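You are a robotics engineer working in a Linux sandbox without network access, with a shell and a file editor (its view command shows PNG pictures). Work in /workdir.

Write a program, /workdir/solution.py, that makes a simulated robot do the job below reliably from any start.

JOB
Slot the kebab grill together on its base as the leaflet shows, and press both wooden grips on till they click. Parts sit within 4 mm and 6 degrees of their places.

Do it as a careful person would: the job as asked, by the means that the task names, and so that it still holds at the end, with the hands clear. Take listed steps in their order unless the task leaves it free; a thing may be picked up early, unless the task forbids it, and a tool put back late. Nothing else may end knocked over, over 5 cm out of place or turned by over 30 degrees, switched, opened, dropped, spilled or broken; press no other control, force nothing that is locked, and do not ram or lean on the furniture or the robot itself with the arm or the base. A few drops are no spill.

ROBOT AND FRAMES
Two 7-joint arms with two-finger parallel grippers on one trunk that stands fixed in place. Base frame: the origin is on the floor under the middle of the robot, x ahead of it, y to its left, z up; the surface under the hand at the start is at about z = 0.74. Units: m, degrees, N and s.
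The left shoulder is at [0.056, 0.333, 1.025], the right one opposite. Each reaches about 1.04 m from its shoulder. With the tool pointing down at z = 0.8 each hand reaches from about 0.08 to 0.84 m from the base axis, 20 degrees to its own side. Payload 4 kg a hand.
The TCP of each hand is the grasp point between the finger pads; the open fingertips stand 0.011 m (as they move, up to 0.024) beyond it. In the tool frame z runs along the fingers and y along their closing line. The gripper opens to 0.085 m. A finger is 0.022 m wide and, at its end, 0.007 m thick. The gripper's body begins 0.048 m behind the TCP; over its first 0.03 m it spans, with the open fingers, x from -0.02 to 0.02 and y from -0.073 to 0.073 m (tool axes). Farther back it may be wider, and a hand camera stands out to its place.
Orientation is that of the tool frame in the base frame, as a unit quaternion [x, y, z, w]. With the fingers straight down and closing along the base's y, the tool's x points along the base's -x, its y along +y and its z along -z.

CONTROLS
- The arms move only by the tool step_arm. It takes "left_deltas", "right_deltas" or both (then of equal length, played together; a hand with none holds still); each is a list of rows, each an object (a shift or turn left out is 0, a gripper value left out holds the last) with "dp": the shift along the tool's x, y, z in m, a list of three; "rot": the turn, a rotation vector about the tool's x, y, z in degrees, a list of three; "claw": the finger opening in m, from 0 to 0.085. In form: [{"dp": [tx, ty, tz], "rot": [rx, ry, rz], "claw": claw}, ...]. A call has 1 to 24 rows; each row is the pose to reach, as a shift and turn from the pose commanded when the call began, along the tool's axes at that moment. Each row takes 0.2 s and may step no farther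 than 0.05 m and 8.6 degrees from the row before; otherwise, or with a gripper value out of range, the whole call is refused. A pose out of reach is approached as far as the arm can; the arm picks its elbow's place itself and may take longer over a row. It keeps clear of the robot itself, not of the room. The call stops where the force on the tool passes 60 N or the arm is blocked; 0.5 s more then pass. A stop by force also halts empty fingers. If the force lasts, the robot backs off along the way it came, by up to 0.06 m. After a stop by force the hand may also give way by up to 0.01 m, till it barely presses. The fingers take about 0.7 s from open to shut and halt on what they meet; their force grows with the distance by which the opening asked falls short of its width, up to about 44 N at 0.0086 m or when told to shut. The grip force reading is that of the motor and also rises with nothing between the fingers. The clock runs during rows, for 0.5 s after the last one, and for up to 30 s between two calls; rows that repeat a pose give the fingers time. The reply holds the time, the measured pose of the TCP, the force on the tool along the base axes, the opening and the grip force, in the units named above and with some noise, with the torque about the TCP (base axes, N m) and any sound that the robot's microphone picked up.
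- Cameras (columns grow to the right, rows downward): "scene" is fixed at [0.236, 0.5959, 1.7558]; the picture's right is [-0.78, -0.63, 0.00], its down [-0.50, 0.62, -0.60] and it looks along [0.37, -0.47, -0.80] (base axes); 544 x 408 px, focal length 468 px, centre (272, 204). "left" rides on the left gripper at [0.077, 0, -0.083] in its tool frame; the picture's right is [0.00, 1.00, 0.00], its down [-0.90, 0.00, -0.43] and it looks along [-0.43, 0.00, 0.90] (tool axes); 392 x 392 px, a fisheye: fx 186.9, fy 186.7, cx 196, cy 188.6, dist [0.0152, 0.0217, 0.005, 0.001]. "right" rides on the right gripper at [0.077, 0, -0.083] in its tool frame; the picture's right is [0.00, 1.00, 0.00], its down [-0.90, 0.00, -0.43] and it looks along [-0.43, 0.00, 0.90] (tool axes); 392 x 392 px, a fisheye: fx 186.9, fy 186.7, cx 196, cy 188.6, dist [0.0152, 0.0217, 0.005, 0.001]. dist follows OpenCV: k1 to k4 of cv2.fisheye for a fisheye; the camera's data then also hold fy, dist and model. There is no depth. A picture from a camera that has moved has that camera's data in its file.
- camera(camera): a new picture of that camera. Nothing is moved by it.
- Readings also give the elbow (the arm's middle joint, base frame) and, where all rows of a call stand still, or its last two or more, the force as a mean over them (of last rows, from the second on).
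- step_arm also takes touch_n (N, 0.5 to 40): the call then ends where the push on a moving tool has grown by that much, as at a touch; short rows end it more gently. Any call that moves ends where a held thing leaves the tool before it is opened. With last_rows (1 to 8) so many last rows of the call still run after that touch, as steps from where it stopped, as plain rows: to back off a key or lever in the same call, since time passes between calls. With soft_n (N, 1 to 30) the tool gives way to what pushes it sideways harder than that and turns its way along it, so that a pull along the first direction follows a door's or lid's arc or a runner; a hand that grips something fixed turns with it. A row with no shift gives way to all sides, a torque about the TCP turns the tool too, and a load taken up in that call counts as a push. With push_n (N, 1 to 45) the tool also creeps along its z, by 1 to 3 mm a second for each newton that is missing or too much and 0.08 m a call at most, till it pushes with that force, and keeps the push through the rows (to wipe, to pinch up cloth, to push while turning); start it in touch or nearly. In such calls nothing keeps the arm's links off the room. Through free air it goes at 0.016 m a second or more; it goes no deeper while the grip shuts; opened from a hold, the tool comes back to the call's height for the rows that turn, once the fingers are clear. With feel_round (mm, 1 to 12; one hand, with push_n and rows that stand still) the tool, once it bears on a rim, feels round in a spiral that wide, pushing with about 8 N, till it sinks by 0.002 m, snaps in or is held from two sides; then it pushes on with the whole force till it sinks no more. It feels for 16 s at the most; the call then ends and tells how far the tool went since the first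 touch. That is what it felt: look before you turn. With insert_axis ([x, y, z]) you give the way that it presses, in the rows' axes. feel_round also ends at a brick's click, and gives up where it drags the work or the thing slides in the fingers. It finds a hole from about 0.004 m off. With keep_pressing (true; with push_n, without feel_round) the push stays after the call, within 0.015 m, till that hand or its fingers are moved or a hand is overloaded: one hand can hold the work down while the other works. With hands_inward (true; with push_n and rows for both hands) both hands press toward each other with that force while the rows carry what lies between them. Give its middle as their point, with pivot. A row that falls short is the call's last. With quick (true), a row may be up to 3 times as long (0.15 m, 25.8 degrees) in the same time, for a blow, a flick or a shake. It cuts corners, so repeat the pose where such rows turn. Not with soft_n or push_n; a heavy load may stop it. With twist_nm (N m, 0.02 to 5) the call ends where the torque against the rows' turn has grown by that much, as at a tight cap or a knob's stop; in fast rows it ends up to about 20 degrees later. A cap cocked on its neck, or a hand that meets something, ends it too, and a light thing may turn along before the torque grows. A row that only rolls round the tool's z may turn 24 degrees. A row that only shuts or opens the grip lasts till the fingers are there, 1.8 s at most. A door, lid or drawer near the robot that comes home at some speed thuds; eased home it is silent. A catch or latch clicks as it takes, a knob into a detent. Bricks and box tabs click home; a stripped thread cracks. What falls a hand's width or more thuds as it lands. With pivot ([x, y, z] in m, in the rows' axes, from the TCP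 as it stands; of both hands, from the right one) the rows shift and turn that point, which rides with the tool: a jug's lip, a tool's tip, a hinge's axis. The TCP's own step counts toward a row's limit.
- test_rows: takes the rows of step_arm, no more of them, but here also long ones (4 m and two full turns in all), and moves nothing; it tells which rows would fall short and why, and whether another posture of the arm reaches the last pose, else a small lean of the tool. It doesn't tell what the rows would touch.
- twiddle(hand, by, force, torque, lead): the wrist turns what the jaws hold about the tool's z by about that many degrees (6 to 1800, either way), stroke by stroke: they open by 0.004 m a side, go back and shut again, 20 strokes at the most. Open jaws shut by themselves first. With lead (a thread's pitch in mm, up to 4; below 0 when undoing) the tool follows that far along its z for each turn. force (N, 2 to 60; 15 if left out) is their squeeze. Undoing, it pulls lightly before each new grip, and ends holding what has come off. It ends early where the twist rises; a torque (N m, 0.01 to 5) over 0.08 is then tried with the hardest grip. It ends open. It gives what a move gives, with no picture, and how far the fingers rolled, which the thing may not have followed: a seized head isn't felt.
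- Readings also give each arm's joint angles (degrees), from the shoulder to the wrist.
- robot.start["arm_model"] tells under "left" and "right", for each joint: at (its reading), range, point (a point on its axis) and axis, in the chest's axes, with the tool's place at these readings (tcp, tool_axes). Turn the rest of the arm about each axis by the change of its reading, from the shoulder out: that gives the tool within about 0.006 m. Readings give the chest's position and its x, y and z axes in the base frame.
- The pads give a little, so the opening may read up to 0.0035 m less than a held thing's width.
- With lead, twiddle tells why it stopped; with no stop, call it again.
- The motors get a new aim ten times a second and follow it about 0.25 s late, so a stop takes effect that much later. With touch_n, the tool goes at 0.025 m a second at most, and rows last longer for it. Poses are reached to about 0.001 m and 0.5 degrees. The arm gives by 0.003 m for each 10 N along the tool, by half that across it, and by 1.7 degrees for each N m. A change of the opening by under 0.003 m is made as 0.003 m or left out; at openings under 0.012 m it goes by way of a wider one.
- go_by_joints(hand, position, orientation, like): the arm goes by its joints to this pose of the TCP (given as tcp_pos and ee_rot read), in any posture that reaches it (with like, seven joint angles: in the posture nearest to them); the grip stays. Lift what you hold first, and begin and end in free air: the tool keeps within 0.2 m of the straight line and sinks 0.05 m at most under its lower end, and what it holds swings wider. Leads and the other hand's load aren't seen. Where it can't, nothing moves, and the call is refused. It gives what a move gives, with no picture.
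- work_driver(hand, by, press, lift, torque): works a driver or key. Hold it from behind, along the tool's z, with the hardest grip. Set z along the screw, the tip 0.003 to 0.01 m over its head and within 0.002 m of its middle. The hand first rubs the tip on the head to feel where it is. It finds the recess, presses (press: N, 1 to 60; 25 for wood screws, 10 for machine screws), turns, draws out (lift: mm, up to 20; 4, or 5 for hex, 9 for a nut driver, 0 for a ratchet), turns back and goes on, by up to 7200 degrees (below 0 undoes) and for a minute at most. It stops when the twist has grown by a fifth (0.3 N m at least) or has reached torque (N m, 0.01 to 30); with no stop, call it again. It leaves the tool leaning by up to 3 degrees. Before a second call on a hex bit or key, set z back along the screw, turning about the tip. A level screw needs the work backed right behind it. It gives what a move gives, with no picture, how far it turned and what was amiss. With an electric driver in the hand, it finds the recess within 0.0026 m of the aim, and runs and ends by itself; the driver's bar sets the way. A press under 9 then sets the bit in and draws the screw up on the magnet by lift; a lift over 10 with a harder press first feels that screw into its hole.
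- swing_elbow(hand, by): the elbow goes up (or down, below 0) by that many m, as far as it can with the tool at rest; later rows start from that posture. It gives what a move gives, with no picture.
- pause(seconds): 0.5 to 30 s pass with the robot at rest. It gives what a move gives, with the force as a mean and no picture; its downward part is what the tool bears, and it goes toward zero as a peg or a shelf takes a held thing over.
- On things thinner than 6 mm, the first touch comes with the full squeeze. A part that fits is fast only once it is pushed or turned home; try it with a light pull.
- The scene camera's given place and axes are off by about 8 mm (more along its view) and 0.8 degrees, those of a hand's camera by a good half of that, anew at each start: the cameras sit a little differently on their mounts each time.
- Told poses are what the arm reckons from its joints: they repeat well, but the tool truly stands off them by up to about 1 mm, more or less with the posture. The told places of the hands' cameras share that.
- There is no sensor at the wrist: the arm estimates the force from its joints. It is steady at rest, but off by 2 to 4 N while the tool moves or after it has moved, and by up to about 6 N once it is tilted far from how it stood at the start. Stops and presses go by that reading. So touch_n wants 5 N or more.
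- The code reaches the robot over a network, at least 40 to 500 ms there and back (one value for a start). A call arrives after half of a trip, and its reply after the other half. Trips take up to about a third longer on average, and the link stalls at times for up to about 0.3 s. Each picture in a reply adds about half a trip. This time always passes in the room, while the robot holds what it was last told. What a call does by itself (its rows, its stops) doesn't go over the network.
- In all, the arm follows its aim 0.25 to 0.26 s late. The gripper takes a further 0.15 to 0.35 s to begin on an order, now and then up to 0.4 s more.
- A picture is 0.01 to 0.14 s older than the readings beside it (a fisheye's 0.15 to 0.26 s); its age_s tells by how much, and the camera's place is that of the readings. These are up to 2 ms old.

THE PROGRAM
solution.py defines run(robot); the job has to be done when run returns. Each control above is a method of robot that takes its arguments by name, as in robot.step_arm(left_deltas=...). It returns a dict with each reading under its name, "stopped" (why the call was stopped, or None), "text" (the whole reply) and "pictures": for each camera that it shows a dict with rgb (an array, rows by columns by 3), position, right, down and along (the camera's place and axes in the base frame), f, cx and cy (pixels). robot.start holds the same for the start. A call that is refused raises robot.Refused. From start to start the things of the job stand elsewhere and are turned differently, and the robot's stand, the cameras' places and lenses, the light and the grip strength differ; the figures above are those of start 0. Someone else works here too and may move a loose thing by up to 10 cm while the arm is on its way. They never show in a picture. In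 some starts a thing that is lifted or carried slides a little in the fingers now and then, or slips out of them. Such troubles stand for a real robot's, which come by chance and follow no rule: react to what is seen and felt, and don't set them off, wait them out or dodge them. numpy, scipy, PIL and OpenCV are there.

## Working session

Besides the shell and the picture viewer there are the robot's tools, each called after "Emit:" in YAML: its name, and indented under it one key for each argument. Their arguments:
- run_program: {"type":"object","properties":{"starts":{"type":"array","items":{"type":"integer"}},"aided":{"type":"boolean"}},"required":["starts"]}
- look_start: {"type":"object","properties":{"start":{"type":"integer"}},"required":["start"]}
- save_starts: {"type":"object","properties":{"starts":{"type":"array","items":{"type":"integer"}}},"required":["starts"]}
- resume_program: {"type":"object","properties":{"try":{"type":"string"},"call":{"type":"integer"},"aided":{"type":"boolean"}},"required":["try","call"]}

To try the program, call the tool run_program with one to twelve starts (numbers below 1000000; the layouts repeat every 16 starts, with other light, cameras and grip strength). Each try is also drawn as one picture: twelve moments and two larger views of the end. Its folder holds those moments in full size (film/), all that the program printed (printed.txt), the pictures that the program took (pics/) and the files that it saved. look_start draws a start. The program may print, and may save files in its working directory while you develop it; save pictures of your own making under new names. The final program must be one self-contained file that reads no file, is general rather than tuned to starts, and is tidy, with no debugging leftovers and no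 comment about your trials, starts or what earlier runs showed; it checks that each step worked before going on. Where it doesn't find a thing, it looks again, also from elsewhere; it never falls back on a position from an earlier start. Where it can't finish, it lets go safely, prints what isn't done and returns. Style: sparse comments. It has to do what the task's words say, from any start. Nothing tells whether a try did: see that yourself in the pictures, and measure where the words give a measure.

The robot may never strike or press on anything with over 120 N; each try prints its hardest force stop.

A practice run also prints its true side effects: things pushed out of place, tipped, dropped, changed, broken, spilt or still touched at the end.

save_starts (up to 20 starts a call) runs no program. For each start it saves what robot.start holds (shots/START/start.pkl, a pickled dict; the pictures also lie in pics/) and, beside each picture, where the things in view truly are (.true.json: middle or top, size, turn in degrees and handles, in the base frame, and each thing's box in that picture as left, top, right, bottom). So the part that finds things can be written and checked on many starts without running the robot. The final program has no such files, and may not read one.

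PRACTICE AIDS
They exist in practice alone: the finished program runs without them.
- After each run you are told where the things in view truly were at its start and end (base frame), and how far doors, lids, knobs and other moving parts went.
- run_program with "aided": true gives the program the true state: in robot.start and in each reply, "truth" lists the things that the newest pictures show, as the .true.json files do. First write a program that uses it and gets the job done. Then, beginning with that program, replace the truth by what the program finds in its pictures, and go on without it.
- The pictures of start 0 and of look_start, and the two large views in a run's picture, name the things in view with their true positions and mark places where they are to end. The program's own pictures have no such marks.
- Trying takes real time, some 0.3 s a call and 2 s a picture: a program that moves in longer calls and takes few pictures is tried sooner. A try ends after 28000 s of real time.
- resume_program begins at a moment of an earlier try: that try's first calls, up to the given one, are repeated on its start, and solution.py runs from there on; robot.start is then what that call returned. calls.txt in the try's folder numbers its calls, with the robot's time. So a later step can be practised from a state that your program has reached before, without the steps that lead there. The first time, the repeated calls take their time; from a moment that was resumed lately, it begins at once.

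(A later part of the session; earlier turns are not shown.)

```bash
cd /workdir; cat src/c_sight.py src/d_search.py
```

```text
# Cameras and model fitting

CAMERA_AXES = np.array([[0, -0.9026, -0.4305], [1, 0, 0], [0, -0.4305, 0.9026]])
CAMERA = Pose([0.077, 0, -0.083], CAMERA_AXES / norm(CAMERA_AXES, axis=0))


class Link:
    """A pose that a fit may vary; slack is its spread along (mm) and about (degrees) its own axes."""

    def __init__(self, pose, slack=(0,) * 6):
        self.prior, self.pose = pose, pose
        self.sigma = np.array(slack, float) * [MM, MM, MM, 1, 1, 1]
        self.x = np.zeros(6)

    def renew(self, pose, slack=(0,) * 6):
        self.__init__(pose, slack)

    def set(self, x):
        self.x = x
        d = x * self.sigma
        self.pose = self.prior * Pose(d[:3], rv(d[3:]))


def frames(chain):
    return list(itertools.accumulate((link.pose for link in chain), Pose.__mul__))


class Body:
    def __init__(self, shape, *chain, tumbled=False):
        self.shape, self.chain, self.tumbled = shape, chain, tumbled
        self.seen = self.matched = self.rating = 0

    @property
    def pose(self):
        return frames(self.chain)[-1]

    @property
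    def score(self):
        return self.matched / (self.seen + 4)


def sample(image, uv):
    uv = np.asarray(uv, np.float32)
    return cv2.remap(image, uv[..., 0], uv[..., 1], cv2.INTER_LINEAR)


class View:
    """One picture of a hand camera. hands lists (tool pose, opening), the camera's own hand first."""

    def __init__(self, picture, mount, hands):
        self.lens = picture['f'], picture['fy'], picture['cx'] - 0.5, picture['cy'] - 0.5, picture['dist']
        axes = np.stack([picture['right'], picture['down'], picture['along']], 1)
        told = Pose(picture['position'], Rotation.from_matrix(axes).as_matrix())
        self.tool = Link(told * CAMERA.inv(), (0.6, 0.6, 0.6, 0.12, 0.12, 0.12))
        self.chain = self.tool, mount
        rgb = np.asarray(picture['rgb'], np.float32)
        self.clear = self.unblocked(rgb.shape[:2], hands)
        self.image = cv2.GaussianBlur(rgb, (0, 0), 0.6)
        self.image /= self.table_colour()

    @property
    def pose(self):
        return frames(self.chain)[-1]

    def project(self, points):
        fx, fy, cx, cy, k = self.lens
        q = self.pose.inv()(points)
        r = np.hypot(q[..., 0], q[..., 1]) + 1e-12
        a = np.arctan2(r, q[..., 2])
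        b = np.minimum(a, 1.4) ** 2
        scale = a * (1 + b * (k[0] + b * (k[1] + b * (k[2] + b * k[3])))) / r
        return np.stack([fx * q[..., 0] * scale + cx, fy * q[..., 1] * scale + cy], -1)

    def cover(self, mask, points, value):
        points = points[self.pose.inv()(points)[..., 2] > 0.005]
        if len(points) > 2:
            cv2.fillConvexPoly(mask, cv2.convexHull(self.project(points).astype(np.int32)), value)

    def unblocked(self, size, hands):
        mask = np.zeros(size, np.uint8)
        for n, (tool, gap) in enumerate(hands):
            for hull in hand_points(round(gap, 3))[:None if n else -1]:
                self.cover(mask, tool(hull), 1)
        rows, columns = np.indices(size)
        mask[np.hypot(columns - self.lens[2], rows - self.lens[3]) > 208] = 1
        mask[[0, -1]] = mask[:, [0, -1]] = 1
        return 1 - cv2.dilate(mask, np.ones((9, 9))).astype(np.float32)

    def shows(self, uv):
        return sample(self.clear, uv.reshape(1, -1, 2)).reshape(uv.shape[:-1]) > 0.99

    def table_colour(self):
        uv = self.project(lattice(np.arange(0.42, 0.85, 0.01), np.arange(-0.5, 0.5, 0.01), [TABLE]))
        colours = sample(self.image, uv[None])[0][self.shows(uv)]
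        if len(colours) < 50:
            colours = self.image[self.clear > 0]
        light = colours.sum(1)
        return np.median(colours[light > 0.8 * np.percentile(light, 85)], 0)

    def hidden(self, points, bodies):
        out = np.zeros(len(points), bool)
        for body in bodies:
            back = body.pose.inv()
            eye, local = back(self.pose.t), back(points)
            for solid in body.shape.solids:
                out |= solid.blocks(eye, local)
        return out

    def outline(self, body, bodies):
        """Points on the body's visible outline (its own frame), their pixels and outward normals."""
        pose = body.pose
        a, b, n1, n2 = body.shape.edges.transpose(1, 0, 2)
        sight = a - pose.inv()(self.pose.t)
        rim = ((sight * n1).sum(1) < 0) != ((sight * n2).sum(1) < 0)
        pixels = np.minimum(norm(self.project(pose(a)) - self.project(pose(b)), axis=1), 400)
        count = np.diff(np.floor(np.cumsum(pixels * rim / 3)), prepend=0).astype(int)
        i = np.repeat(np.arange(len(a)), count)
        if not len(i):
            return np.zeros((0, 3)), np.zeros((0, 2)), np.zeros((0, 2))
        part = (np.arange(len(i)) - (np.cumsum(count) - count)[i] + 1) / (count[i] + 1)
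        points = a[i] + part[:, None] * (b - a)[i]
        uv = self.project(pose(points))
        along = self.project(pose(points + 1e-4 * (b - a)[i])) - uv
        normal = along[:, ::-1] * [1, -1] / (norm(along, axis=1, keepdims=True) + 1e-15)
        outward = self.project(pose(points + 1e-5 * (n1 + n2)[i])) - uv
        normal *= np.sign((outward * normal).sum(1))[:, None]
        keep = self.shows(uv) & ~self.hidden(pose(points), bodies)
        return points[keep], uv[keep], normal[keep]

    def find_edges(self, uv, normal, reach, colour):
        """Along each normal: offset and strength of the step from colour to the background."""
        s = np.arange(-reach - 1, reach + 3.01, 0.25)
        line = uv[:, None] + s[:, None] * normal[:, None]
        across = (normal[:, ::-1] * [1, -1])[:, None]
        profile = sum(sample(self.image, line + k * across) for k in (-1, 0, 1)) / 3
        contrast = profile[:, -3:].mean(1) - colour
        size = norm(contrast, axis=1)
        step = ((profile[:, 6:] - profile[:, :-6]) * contrast[:, None]).sum(2) / (size[:, None] + 1e-6)
        s = s[3:-3]
        peak = np.zeros(step.shape, bool)
        peak[:, 1:-1] = (step[:, 1:-1] >= step[:, :-2]) & (step[:, 1:-1] > step[:, 2:])
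        k = np.argmax(step * peak * (abs(s) <= reach) * np.exp(-0.5 * (s / reach) ** 2), 1)
        i = np.arange(len(k))
        near = np.clip(k[:, None] + np.arange(-4, 5), 0, len(s) - 1)
        weight = np.maximum(step[i[:, None], near] - 0.75 * step[i, k][:, None], 0) + 1e-9
        bleed = 0.25 * contrast.mean(1) / (contrast + 2 * colour).mean(1)  # light spreads into the dark side
        return (weight * s[near]).sum(1) / weight.sum(1) + bleed, step[i, k] * peak[i, k], size


def fit(views, bodies, others=(), reaches=(6, 4, 2.5, 2)):
    """Moves all links of the views and bodies till the outlines lie on the pictures' edges."""
    links = [k for k in dict.fromkeys(k for o in (*views, *bodies) for k in o.chain) if k.sigma.any()]
    column = {k: slice(6 * i, 6 * i + 6) for i, k in enumerate(links)}
    for reach in reaches:
        matches = []
        for body in bodies:
            body.seen = body.matched = 0
            for view in views:
                points, uv, normal = view.outline(body, [*bodies, *others])
                if len(points):
                    offset, strength, contrast = view.find_edges(uv, normal, reach, body.shape.colour)
                    ok = (strength > 0.045) & (contrast > 0.15)
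                    body.seen += (contrast > 0.15).sum()
                    body.matched += (ok & (abs(offset) < 1)).sum()
                    matches.append((view, body, points[ok], (uv + offset[:, None] * normal)[ok], normal[ok],
                                    np.minimum(strength[ok] / 0.2, 1)))
        for _ in range(3):
            H, g = np.eye(6 * len(links)), np.concatenate([k.x for k in links])
            for view, body, points, target, normal, weight in matches:
                P = body.pose(points)
                uv = view.project(P)
                error = ((uv - target) * normal).sum(1)
                slope = ((view.project(P + 1e-5 * np.eye(3)[:, None]) - uv) * normal).sum(2).T / 1e-5
                J = np.zeros((len(P), len(g)))
                for sign, chain in ((1, body.chain), (-1, view.chain)):
                    for link, frame in zip(chain, frames(chain)):
                        if link in column:
                            turn = np.radians(np.cross(P - frame.t, slope))
                            J[:, column[link]] += sign * np.hstack([slope @ frame.R, turn @ frame.R]) * link.sigma
                w = weight / (1 + (error / max(reach / 5, 0.4)) ** 2) / 0.6 ** 2
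                H += J.T @ (J * w[:, None])
                g += J.T @ (w * error)
            step = np.linalg.solve(H, g)
            for link in links:
                link.set(link.x - step[column[link]])


# Searching the pictures

CELL = 0.004


def hues(rgb):
    r, g, b = np.moveaxis(np.log(np.maximum(rgb, 0) + 0.02), -1, 0)
    return np.stack([g, r - g, b - g], -1)


def look_up(image, uv):
    u, v = np.moveaxis(np.clip(np.rint(uv), 0, len(image) - 1).astype(int), -1, 0)
    return image[v, u]


class Tint:
    """Tells how well points show a part's colour, in those pieces of the views that no known body covers."""

    def __init__(self, views, shape, others):
        self.maps = []
        for view in views:
            free = view.clear.copy()
            for body in others:
                for solid in body.shape.solids:
                    view.cover(free, body.pose(np.linspace(solid.edges[:, 0], solid.edges[:, 1], 5)), 0)
            off = (hues(view.image) - hues(shape.colour)) / shape.tolerance
            self.maps.append((view, free * cv2.dilate(np.exp(-0.5 * (off ** 2).sum(-1)), np.ones((3, 3))), free))

    def __call__(self, points):
        total, count = 0.06, 0.2
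        for view, likeness, free in self.maps:
            uv = view.project(points)
            total, count = total + look_up(likeness, uv), count + look_up(free, uv)
        return total / count


def edge_match(views, shape, R, t, blur=2.5):
    """For many poses: how well the outline lies on steps of colour."""
    a, b, n1, n2 = shape.edges.transpose(1, 0, 2)
    length = norm(b - a, axis=1)
    count = (length / (norm(shape.hi - shape.lo) / 14)).round().astype(int)
    count = np.maximum(count, length > 0.012)
    i = np.repeat(np.arange(len(a)), count)
    part = (np.arange(len(i)) - (np.cumsum(count) - count)[i] + 0.5) / count[i]
    points, along, n1, n2 = a[i] + part[:, None] * (b - a)[i], (b - a)[i], n1[i], n2[i]
    total = seen = whole = 0
    for view in views:
        sight = points - np.einsum('nji,nj->ni', R, view.pose.t - t)[:, None]
        n, m = np.nonzero(((sight * n1).sum(2) < 0) != ((sight * n2).sum(2) < 0))
        out = np.cross(along[m], sight[n, m])
        extent = norm(out, axis=1) / norm(sight[n, m], axis=1) ** 2 / count[i][m]
        out *= (np.sign((out * (n1 + n2)[m]).sum(1)) * norm(sight[n, m], axis=1) / norm(out, axis=1))[:, None]
        inner, outer = (view.project(np.einsum('nij,nj->ni', R[n], points[m] + out * k / view.lens[0]) + t[n])
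                        for k in (-0.7 * blur, blur))
        clear = look_up(view.clear, outer) * look_up(view.clear, inner) * extent
        inner, outer = look_up(view.image, inner), look_up(view.image, outer)
        contrast = outer - shape.colour
        step = ((outer - inner) * contrast).sum(1) / (norm(contrast, axis=1) + 0.05)
        total = total + np.bincount(n, np.clip(step / (0.1 + 0.5 * norm(contrast, axis=1)), 0, 1) * clear, len(t))
        seen, whole = seen + np.bincount(n, clear, len(t)), whole + np.bincount(n, extent, len(t))
    return total / (np.maximum(seen, 0.6 * whole / len(views)) + 1e-9)


def resting(shape, tip=0, spin=0, floor=0):
    """The pose in which the part, turned about its x and y, has its lowest corner so many mm over the table."""
    R = rv(tip * X) @ rv(spin * Y)
    return Pose(at(-R @ shape.middle, TABLE + floor * MM - (shape.rim @ R[2]).min()), R)


def loosen(body, shift, turn):
    """Lets the next fit move a body that far: over the table, or every way if it has tumbled."""
    pose = body.pose
    up = abs(pose.R[2]) > 0.7
    lean = 2 if body.shape in (END, SIDE) else 0.2
    slack = [shift] * 3 + [turn] * 3 if body.tumbled else [*np.where(up, 0.4, shift), *np.where(up, turn, lean)]
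    body.chain[0].renew(pose, slack)
    return body


def likely_poses(tint, shape, rests, region):
    """Turns, places and colour matches of the poses at which the spots show the part's colour best."""
    size = norm(shape.hi - shape.lo)
    margin, stride = math.ceil(size / 2 / CELL), 1 + (size > 0.1)
    xs, ys = (np.arange(a - margin * CELL, b + margin * CELL, CELL) for a, b in region)
    layer = functools.cache(lambda k: tint(lattice(xs, ys, [k * CELL])).reshape(len(xs), -1).astype(np.float32))
    nx, ny = len(xs) - 2 * margin, len(ys) - 2 * margin
    places = lattice(xs[margin:margin + nx:stride], ys[margin:margin + ny:stride], [0])
    found = []
    for rest, yaw in itertools.product(rests, np.arange(0, 180, min(12, 1.4 / size))):
        pose = flat(0, 0, 0, yaw) * rest
        cells = np.rint(pose(shape.spots) / CELL).astype(int) + [margin, margin, 0]
        match = sum(layer(k)[i:i + nx:stride, j:j + ny:stride] for i, j, k in cells).ravel() / len(cells)
        best = np.flatnonzero(match > 0.4)
        best = best[np.argsort(-match[best])[:max(600 // len(rests), 8)]]
        found.append((np.tile(pose.R, (len(best), 1, 1)), places[best] + pose.t, match[best]))
    R, t, match = map(np.concatenate, zip(*found))
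    best = np.argsort(-match)[:20000]
    return R[best], t[best], match[best]


def search(views, shape, rests, region, others, tumbled=False):
    """The best fit of a part that rests in one of these ways, turned anyhow, within the spans of x and y."""
    tint = Tint(views, shape, others)
    R, t, match = likely_poses(tint, shape, rests, region)
    if not len(t):
        return None
    quality = match ** 0.5 * np.concatenate(
        [edge_match(views, shape, R[k:k + 2000], t[k:k + 2000]) for k in range(0, len(t), 2000)])
    middles = t + R @ shape.middle
    bodies = []
    for _ in range(12 if tumbled else 6):
        k = np.argmax(quality)
        alike = abs((R * R[k]).sum(1)).min(1) > 0.96
        quality[alike & (norm(middles - middles[k], axis=1) < 0.012)] = 0
        body = loosen(Body(shape, Link(Pose(t[k], R[k])), tumbled=tumbled), 10, 6)
        refit(views, [body], others, reaches=(6, 6, 4, 4, 2.5, 2) if tumbled else (6, 4, 2.5, 2))
        body.rating = body.score * min(1, 0.3 + tint(body.pose(shape.spots)).mean() / 0.7)
        bodies.append(body)
    return max(bodies, key=lambda body: body.rating)


def refit(views, bodies, others=(), **options):
    """A fit that leaves the views' own links as they were."""
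    links = {link: link.x for view in views for link in view.chain}
    fit(views, bodies, others, **options)
    for link, x in links.items():
        link.set(x)
```

```bash
cd /workdir; cat src/e_arm.py src/f_bench.py
```

```text
# Arms

UPPER_ARM, FOREARM, WRIST = 0.4208, 0.3143, 0.3095
NEAREST, FARTHEST = 0.31, 0.724
CLEAR = 0.93


class Trouble(Exception):
    """A step that did not go as it should."""


def aim(head, lean=0.0):
    """Tool axes: fingers down, the camera toward head and raised by lean."""
    return rz(head) @ rv(-lean * Y) @ np.diag([1.0, -1, -1])


def swing_and_twist(R):
    axis = np.cross(-Z, R[:, 2])
    swing = axis / (norm(axis) + 1e-12) * angle(-Z, R[:, 2])
    return swing, heading((rv(-swing) @ R)[:, 0])


def corner(a, b, opposite):
    return math.degrees(math.acos(np.clip((a * a + b * b - opposite ** 2) / (2 * a * b), -1, 1)))


class Arm:
    def __init__(self, robot, readings, name):
        self.robot, self.readings, self.name = robot, readings, name
        self.shoulder = readings['chest position'] + at(readings['arm_model'][name]['point'][0], 0)
        self.side = np.sign(self.shoulder[1])
        self.home = Pose([0.3, 0.56 * self.side, 1.08], aim(30 * self.side))
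        self.mount = Link(CAMERA, (3, 3, 5, 0.5, 0.5, 0.5))
        self.heard = ''

    def read(self, key):
        return np.array(self.readings[f'{self.name}_{key}'])

    @property
    def pose(self):
        return Pose(self.read('tcp_pos'), Rotation.from_quat(self.read('ee_rot')).as_matrix())

    @property
    def gap(self):
        return float(self.read('finger_gap'))

    @property
    def push(self):
        return self.read('ft_force')[2]

    def stretch(self, tool):
        return tool.t - WRIST * tool.R[:, 2] - self.shoulder

    def posture(self, tool):
        """Joint angles for this pose with the elbow straight up."""
        w = self.stretch(tool)
        shoulder, elbow = angle(w, Z) - corner(UPPER_ARM, norm(w), FOREARM), 180 - corner(UPPER_ARM, FOREARM, norm(w))
        R = (rz(heading(w)) @ rv((shoulder + elbow) * Y)).T @ tool.R @ rz(180)
        roll = wrap(heading(R[:, 2]), 180)
        R = rz(-roll) @ R
        pitch = math.degrees(math.atan2(R[0, 2], R[2, 2]))
        turn = heading((rv(-pitch * Y) @ R)[:, 0])
        return np.array([-self.side * heading(w), shoulder, 0, elbow, self.side * roll, pitch, self.side * turn])

    def strain(self, *tools):
        """How hard the worst of these poses is to reach."""
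        worst = 0.0
        for tool in tools:
            span = norm(self.stretch(tool))
            across = -self.side * tool.t[1]
            if not NEAREST < span < FARTHEST or across > 0.3:
                return math.inf
            pitch, turn = abs(self.posture(tool)[5:])
            if pitch > 108 or turn > 160:
                return math.inf
            excess = np.array([span - 0.69, turn - 120, 15 - pitch, across - 0.1]) / [0.01, 20, 15, 0.1]
            worst = max(worst, excess.clip(0).sum())
        return worst

    def outline(self, tool):
        """Points along the middle of the hand, its camera and the forearm."""
        w = self.stretch(tool)
        elbow = self.shoulder + rz(heading(w)) @ rv(self.posture(tool)[1] * Y) @ Z * UPPER_ARM
        return np.concatenate([tool(lattice([0], [0], np.linspace(0, -WRIST, 9))), [tool(CAMERA.t)],
                               np.linspace(self.shoulder + w, elbow, 8)])

    def eased(self, tool):
        """The pose, tilted about the TCP as far as the arm needs to reach it."""
        out = tool.t - self.shoulder
        span, bend = norm(self.stretch(tool)), angle(out, tool.R[:, 2])
        if NEAREST <= span <= FARTHEST:
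            return tool
        axis = np.cross(out, tool.R[:, 2])
        wanted = corner(norm(out), WRIST, np.clip(span, NEAREST, FARTHEST))
        return Pose(tool.t, rv(axis / norm(axis) * (wanted - bend)) @ tool.R)

    def call(self, control, **arguments):
        reply = getattr(self.robot, control)(**arguments)
        self.readings.update(reply)
        self.heard += ' '.join(line for line in reply['text'].splitlines() if 'heard' in line)
        if 'left the tool' in reply['text']:
            raise Trouble('the part slipped out of the fingers')
        return reply['stopped']

    def path(self, start, goal, step):
        (swing0, twist0), (swing1, twist1) = swing_and_twist(start.R), swing_and_twist(goal.R)
        turn = wrap(twist1 - twist0)
        a, b = self.posture(self.eased(start)), self.posture(self.eased(goal))
        if abs(turn) > 10:
            wanted = self.side * (a[6] - b[6] + a[0] - b[0])
            turn += 360 * round((wanted - turn) / 360)
        n = math.ceil(max(norm(goal.t - start.t) / step, (abs(turn) + norm(swing1 - swing0)) / 6.5, 1e-9))
        return [Pose(start.t + (goal.t - start.t) * k, rv(swing0 + (swing1 - swing0) * k) @ aim(twist0 + turn * k))
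                for k in np.arange(1, n + 1) / n]

    def follow(self, poses, claw=None, **options):
        """Runs through the poses; tells whether the last one was reached."""
        start = self.pose
        for k in range(0, len(poses), 24):
            rows = [{'dp': d.t.tolist(), 'rot': rotvec(d.R).tolist()} for d in (start.inv() * p for p in poses[k:k + 24])]
            if claw is not None:
                rows[0]['claw'] = claw
            stopped = self.call('step_arm', **{f'{self.name}_deltas': rows}, **options)
            start = poses[k:k + 24][-1]
            if stopped or not start.near(self.pose, 0.015, 5):
                return False
        return True

    def move(self, *goals, step=0.04, **options):
        poses = [self.pose]
        for goal in goals:
            poses += self.path(poses[-1], goal, step)
        return self.follow([self.eased(p) for p in poses[1:] + poses[-1:]], **options)

    def go(self, *goals, exact=False, **options):
        if not self.move(*goals, **options):
            raise Trouble(f'the {self.name} arm was held up: {self.readings["stopped"]}')
        for _ in range(3 * exact):
            if self.eased(goals[-1]).near(self.pose, 0.0005, 0.25):
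                break
            self.go(goals[-1])

    def travel(self, goal, height=CLEAR + 0.05, **options):
        """Up, across and down to the goal."""
        start = self.pose
        if start.near(goal, 0.002, 1) and not options:
            return None
        if start.near(goal, 0.012, 10, level=True):
            return self.go(goal, **options)
        return self.go(*(Pose(at(p.t, max(p.t[2], height)), p.R) for p in (start, goal)), goal, **options)

    def shift(self, d):
        self.go(self.pose.shifted(d), step=0.004)

    def claw(self, opening):
        self.call('step_arm', **{f'{self.name}_deltas': [{'claw': opening}]})

    def unwind(self):
        """Goes home by the joints, into the posture that all moves reckon with."""
        start = self.pose
        self.move(Pose(at(start.t, max(start.t[2], self.home.t[2])), start.R), claw=0.085)
        self.call('go_by_joints', hand=self.name, position=self.home.t.tolist(),
                  orientation=Rotation.from_matrix(self.home.R).as_quat().tolist(), like=self.posture(self.home).tolist())


# What is where

AREA = 0.26, 0.92, -0.6, 0.6
STATIONS = (0.56, 0.27, 1.08, 0, 20), (0.5, 0.22, 1.0, 100, 5), (0.45, 0.06, 1.0, 10, 25), (0.62, 0.18, 1.0, -130, 0)
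RESTS = {BASE: [resting(BASE, 0 * X, TABLE + 0.0065)], COAL: [resting(COAL, 0 * X)],
         SIDE: [resting(SIDE, 0 * X, TABLE + 0.012)], END: [resting(END, 0 * X, TABLE + 0.012)],
         GRIP: [resting(GRIP, 90 * X)], GRID: [resting(GRID, 0 * X)]}
# How far a fitted part can be off its place: mm along and degrees about its own axes.
PLAY = {END: (0.8, 0.4, 0.2, 1.5, 0.1, 0.2), SIDE: (1.5, 0.8, 0.3, 0.7, 0.15, 0.3), COAL: (1.5, 2, 0.4, 0.5, 0.5, 1),
        GRID: (3, 3, 0.5, 0.5, 0.5, 1.5), GRIP: (1, 2, 1, 2, 1, 0.5)}


def fixed(shape, pose):
    return Body(shape, Link(pose))


def centre(body):
    return body.pose(body.shape.middle)


def room(points, bodies):
    return min([body.shape.distance(body.pose.inv()(points)).min() for body in bodies] + [1.0])


def hand_room(tool, gap, bodies):
    return room(tool(np.concatenate(hand_points(gap))), bodies)


def darkness(views, pose, line, across):
    """The evidence, for or against, of a dark line on a grip in the views that face it."""
    total = 0.0
    for view in views:
        sight = pose.inv()(view.pose.t) - line.mean(0)
        facing = np.cross(X, across) @ sight / norm(sight)
        uv = view.project(pose(line + np.arange(-3.5, 3.6, 0.5)[:, None, None] * MM * across))
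        if facing > 0.3 and view.shows(uv).all():
            light = np.median(np.log(sample(view.image, uv).sum(2) + 0.05), 1)
            dip = (np.minimum(light[:5], light[10:]) - light[5:10]).max()
            total += (min(dip, 0.3) - 0.08) * min(1, 0.15 * facing / norm(sight)) ** 2
    return total


def rolled_right(views, grip, others):
    """Of the four ways a grip can rest on a long face, the one that shows its seam and slot where they are."""
    x = np.arange(-22, 23, 4) * MM
    lines = [(lattice(x, [0.011], [0.016]), -Z), (lattice(x, [-0.011], [0.016]), Z), (lattice(x, [0], [0]), -Y)]
    bodies = []
    for roll in (0, 90, 180, 270):
        pose = flat(*centre(grip)[:2], 0, grip.pose.yaw) * resting(GRIP, roll * X)
        body = Body(GRIP, Link(pose, slack_on_floor(pose, 3, 2)))
        refit(views, [body], others)
        body.rating = 0.3 * body.score + sum(darkness(views, body.pose, *line) for line in lines) \
            + 0.03 * grip.pose.near(pose, 0.01, 20)
        bodies.append(body)
    return max(bodies, key=lambda body: body.rating)


class Bench:
    """The two arms and what their cameras know of the table."""

    def __init__(self, robot):
        readings = dict(robot.start)
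        self.robot = robot
        self.arms = [Arm(robot, readings, name) for name in ('left', 'right')]
        self.base, self.fitted, self.loose, self.furniture, self.ground = None, {}, [], [], None

    def other(self, arm):
        return self.arms[arm is self.arms[0]]

    @property
    def grill(self):
        return [self.base, *self.fitted.values()]

    def besides(self, *bodies):
        return [body for body in (*self.grill, *self.loose, *self.furniture) if body and body not in bodies]

    def look(self, arm):
        picture = self.robot.camera(camera=arm.name)['pictures'][arm.name]
        return View(picture, arm.mount, [(a.pose, a.gap) for a in (arm, self.other(arm))])

    def tour(self):
        views = []
        for arm in self.arms:
            self.other(arm).travel(self.other(arm).home)
            for x, y, z, head, lean in STATIONS:
                arm.travel(Pose([x, y * arm.side, z], aim(head * arm.side, lean)), claw=0.0, exact=True)
                views.append(self.look(arm))
        arm.travel(arm.home)
        return views

    def find(self, shape, views, others, area=AREA):
        step = {BASE: 0.012, GRID: 0.006, GRIP: 0.006}.get(shape, 0.008)
        found = [body for rest in RESTS[shape]
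                 for body in search(views, shape, rest, area, others, step, lean=2 if shape in (END, SIDE) else 0.2)]
        return max((body for body in found if body.rating > 0.6), key=lambda body: body.rating, default=None)

    def survey(self):
        """Looks over the table, finds the base and all loose parts, and corrects the cameras' mounts."""
        views = self.tour()
        if self.base:
            self.locate(self.base, views)
        else:
            self.base = self.find(BASE, views, [])
            if not self.base:
                raise Trouble('the base is not to be seen')
            fit(views, [self.base], reaches=(10, 7, 5, 3, 2))
        self.loose = []
        for shape in list(RESTS)[1:]:
            for _ in self.vacant(shape):
                part = self.find(shape, views, self.besides())
                self.loose += [part] if part else []
        if self.ground is None:
            if len(self.loose) < 8:
                raise Trouble('not all parts are to be seen')
            fit(views, self.besides())
            for arm in self.arms:
                arm.mount.renew(arm.mount.pose)
            plates = [body for body in self.loose if body.shape in (END, SIDE)]
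            middle = np.mean([centre(body) for body in plates], 0)
            self.furniture = [fixed(RACK, flat(*middle[:2], TABLE, plates[0].pose.yaw))]
            corners = np.concatenate([body.pose(body.shape.corners) for body in self.besides()])
            self.ground = cv2.convexHull(corners[:, :2].astype(np.float32))

    def vacant(self, shape):
        return [place for place in PLACES[shape] if place not in self.fitted]

    def track(self, part, views, **options):
        """Refits a part near its known pose and tells how well it matches there."""
        lean = 2 if part.shape in (END, SIDE) else 0.2
        part.chain[0].renew(part.pose, slack_on_floor(part.pose, 4, 2, lean=lean))
        bodies = self.grill if part is self.base else [part]
        refit(views, bodies, self.besides(*bodies), **options)
        return part.score

    def locate(self, part, views):
        """Corrects a part's pose; if it has been moved, finds it round about."""
        score = self.track(part, views)
        if score < 0.7:
            x, y, _ = centre(part)
            others = self.besides(*self.grill) if part is self.base else self.besides(part)
            found = self.find(part.shape, views, others, (x - 0.15, x + 0.15, y - 0.15, y + 0.15))
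            if found and found.rating > score + 0.15:
                turned = found.pose * HALF_TURN if part is self.base and found.pose.R[:, 0] @ part.pose.R[:, 0] < 0 else found.pose
                part.chain[0].renew(turned)
                self.track(part, views)
            elif score < 0.45:
                raise Trouble(f'the {part.shape.name} is not where it was')
```

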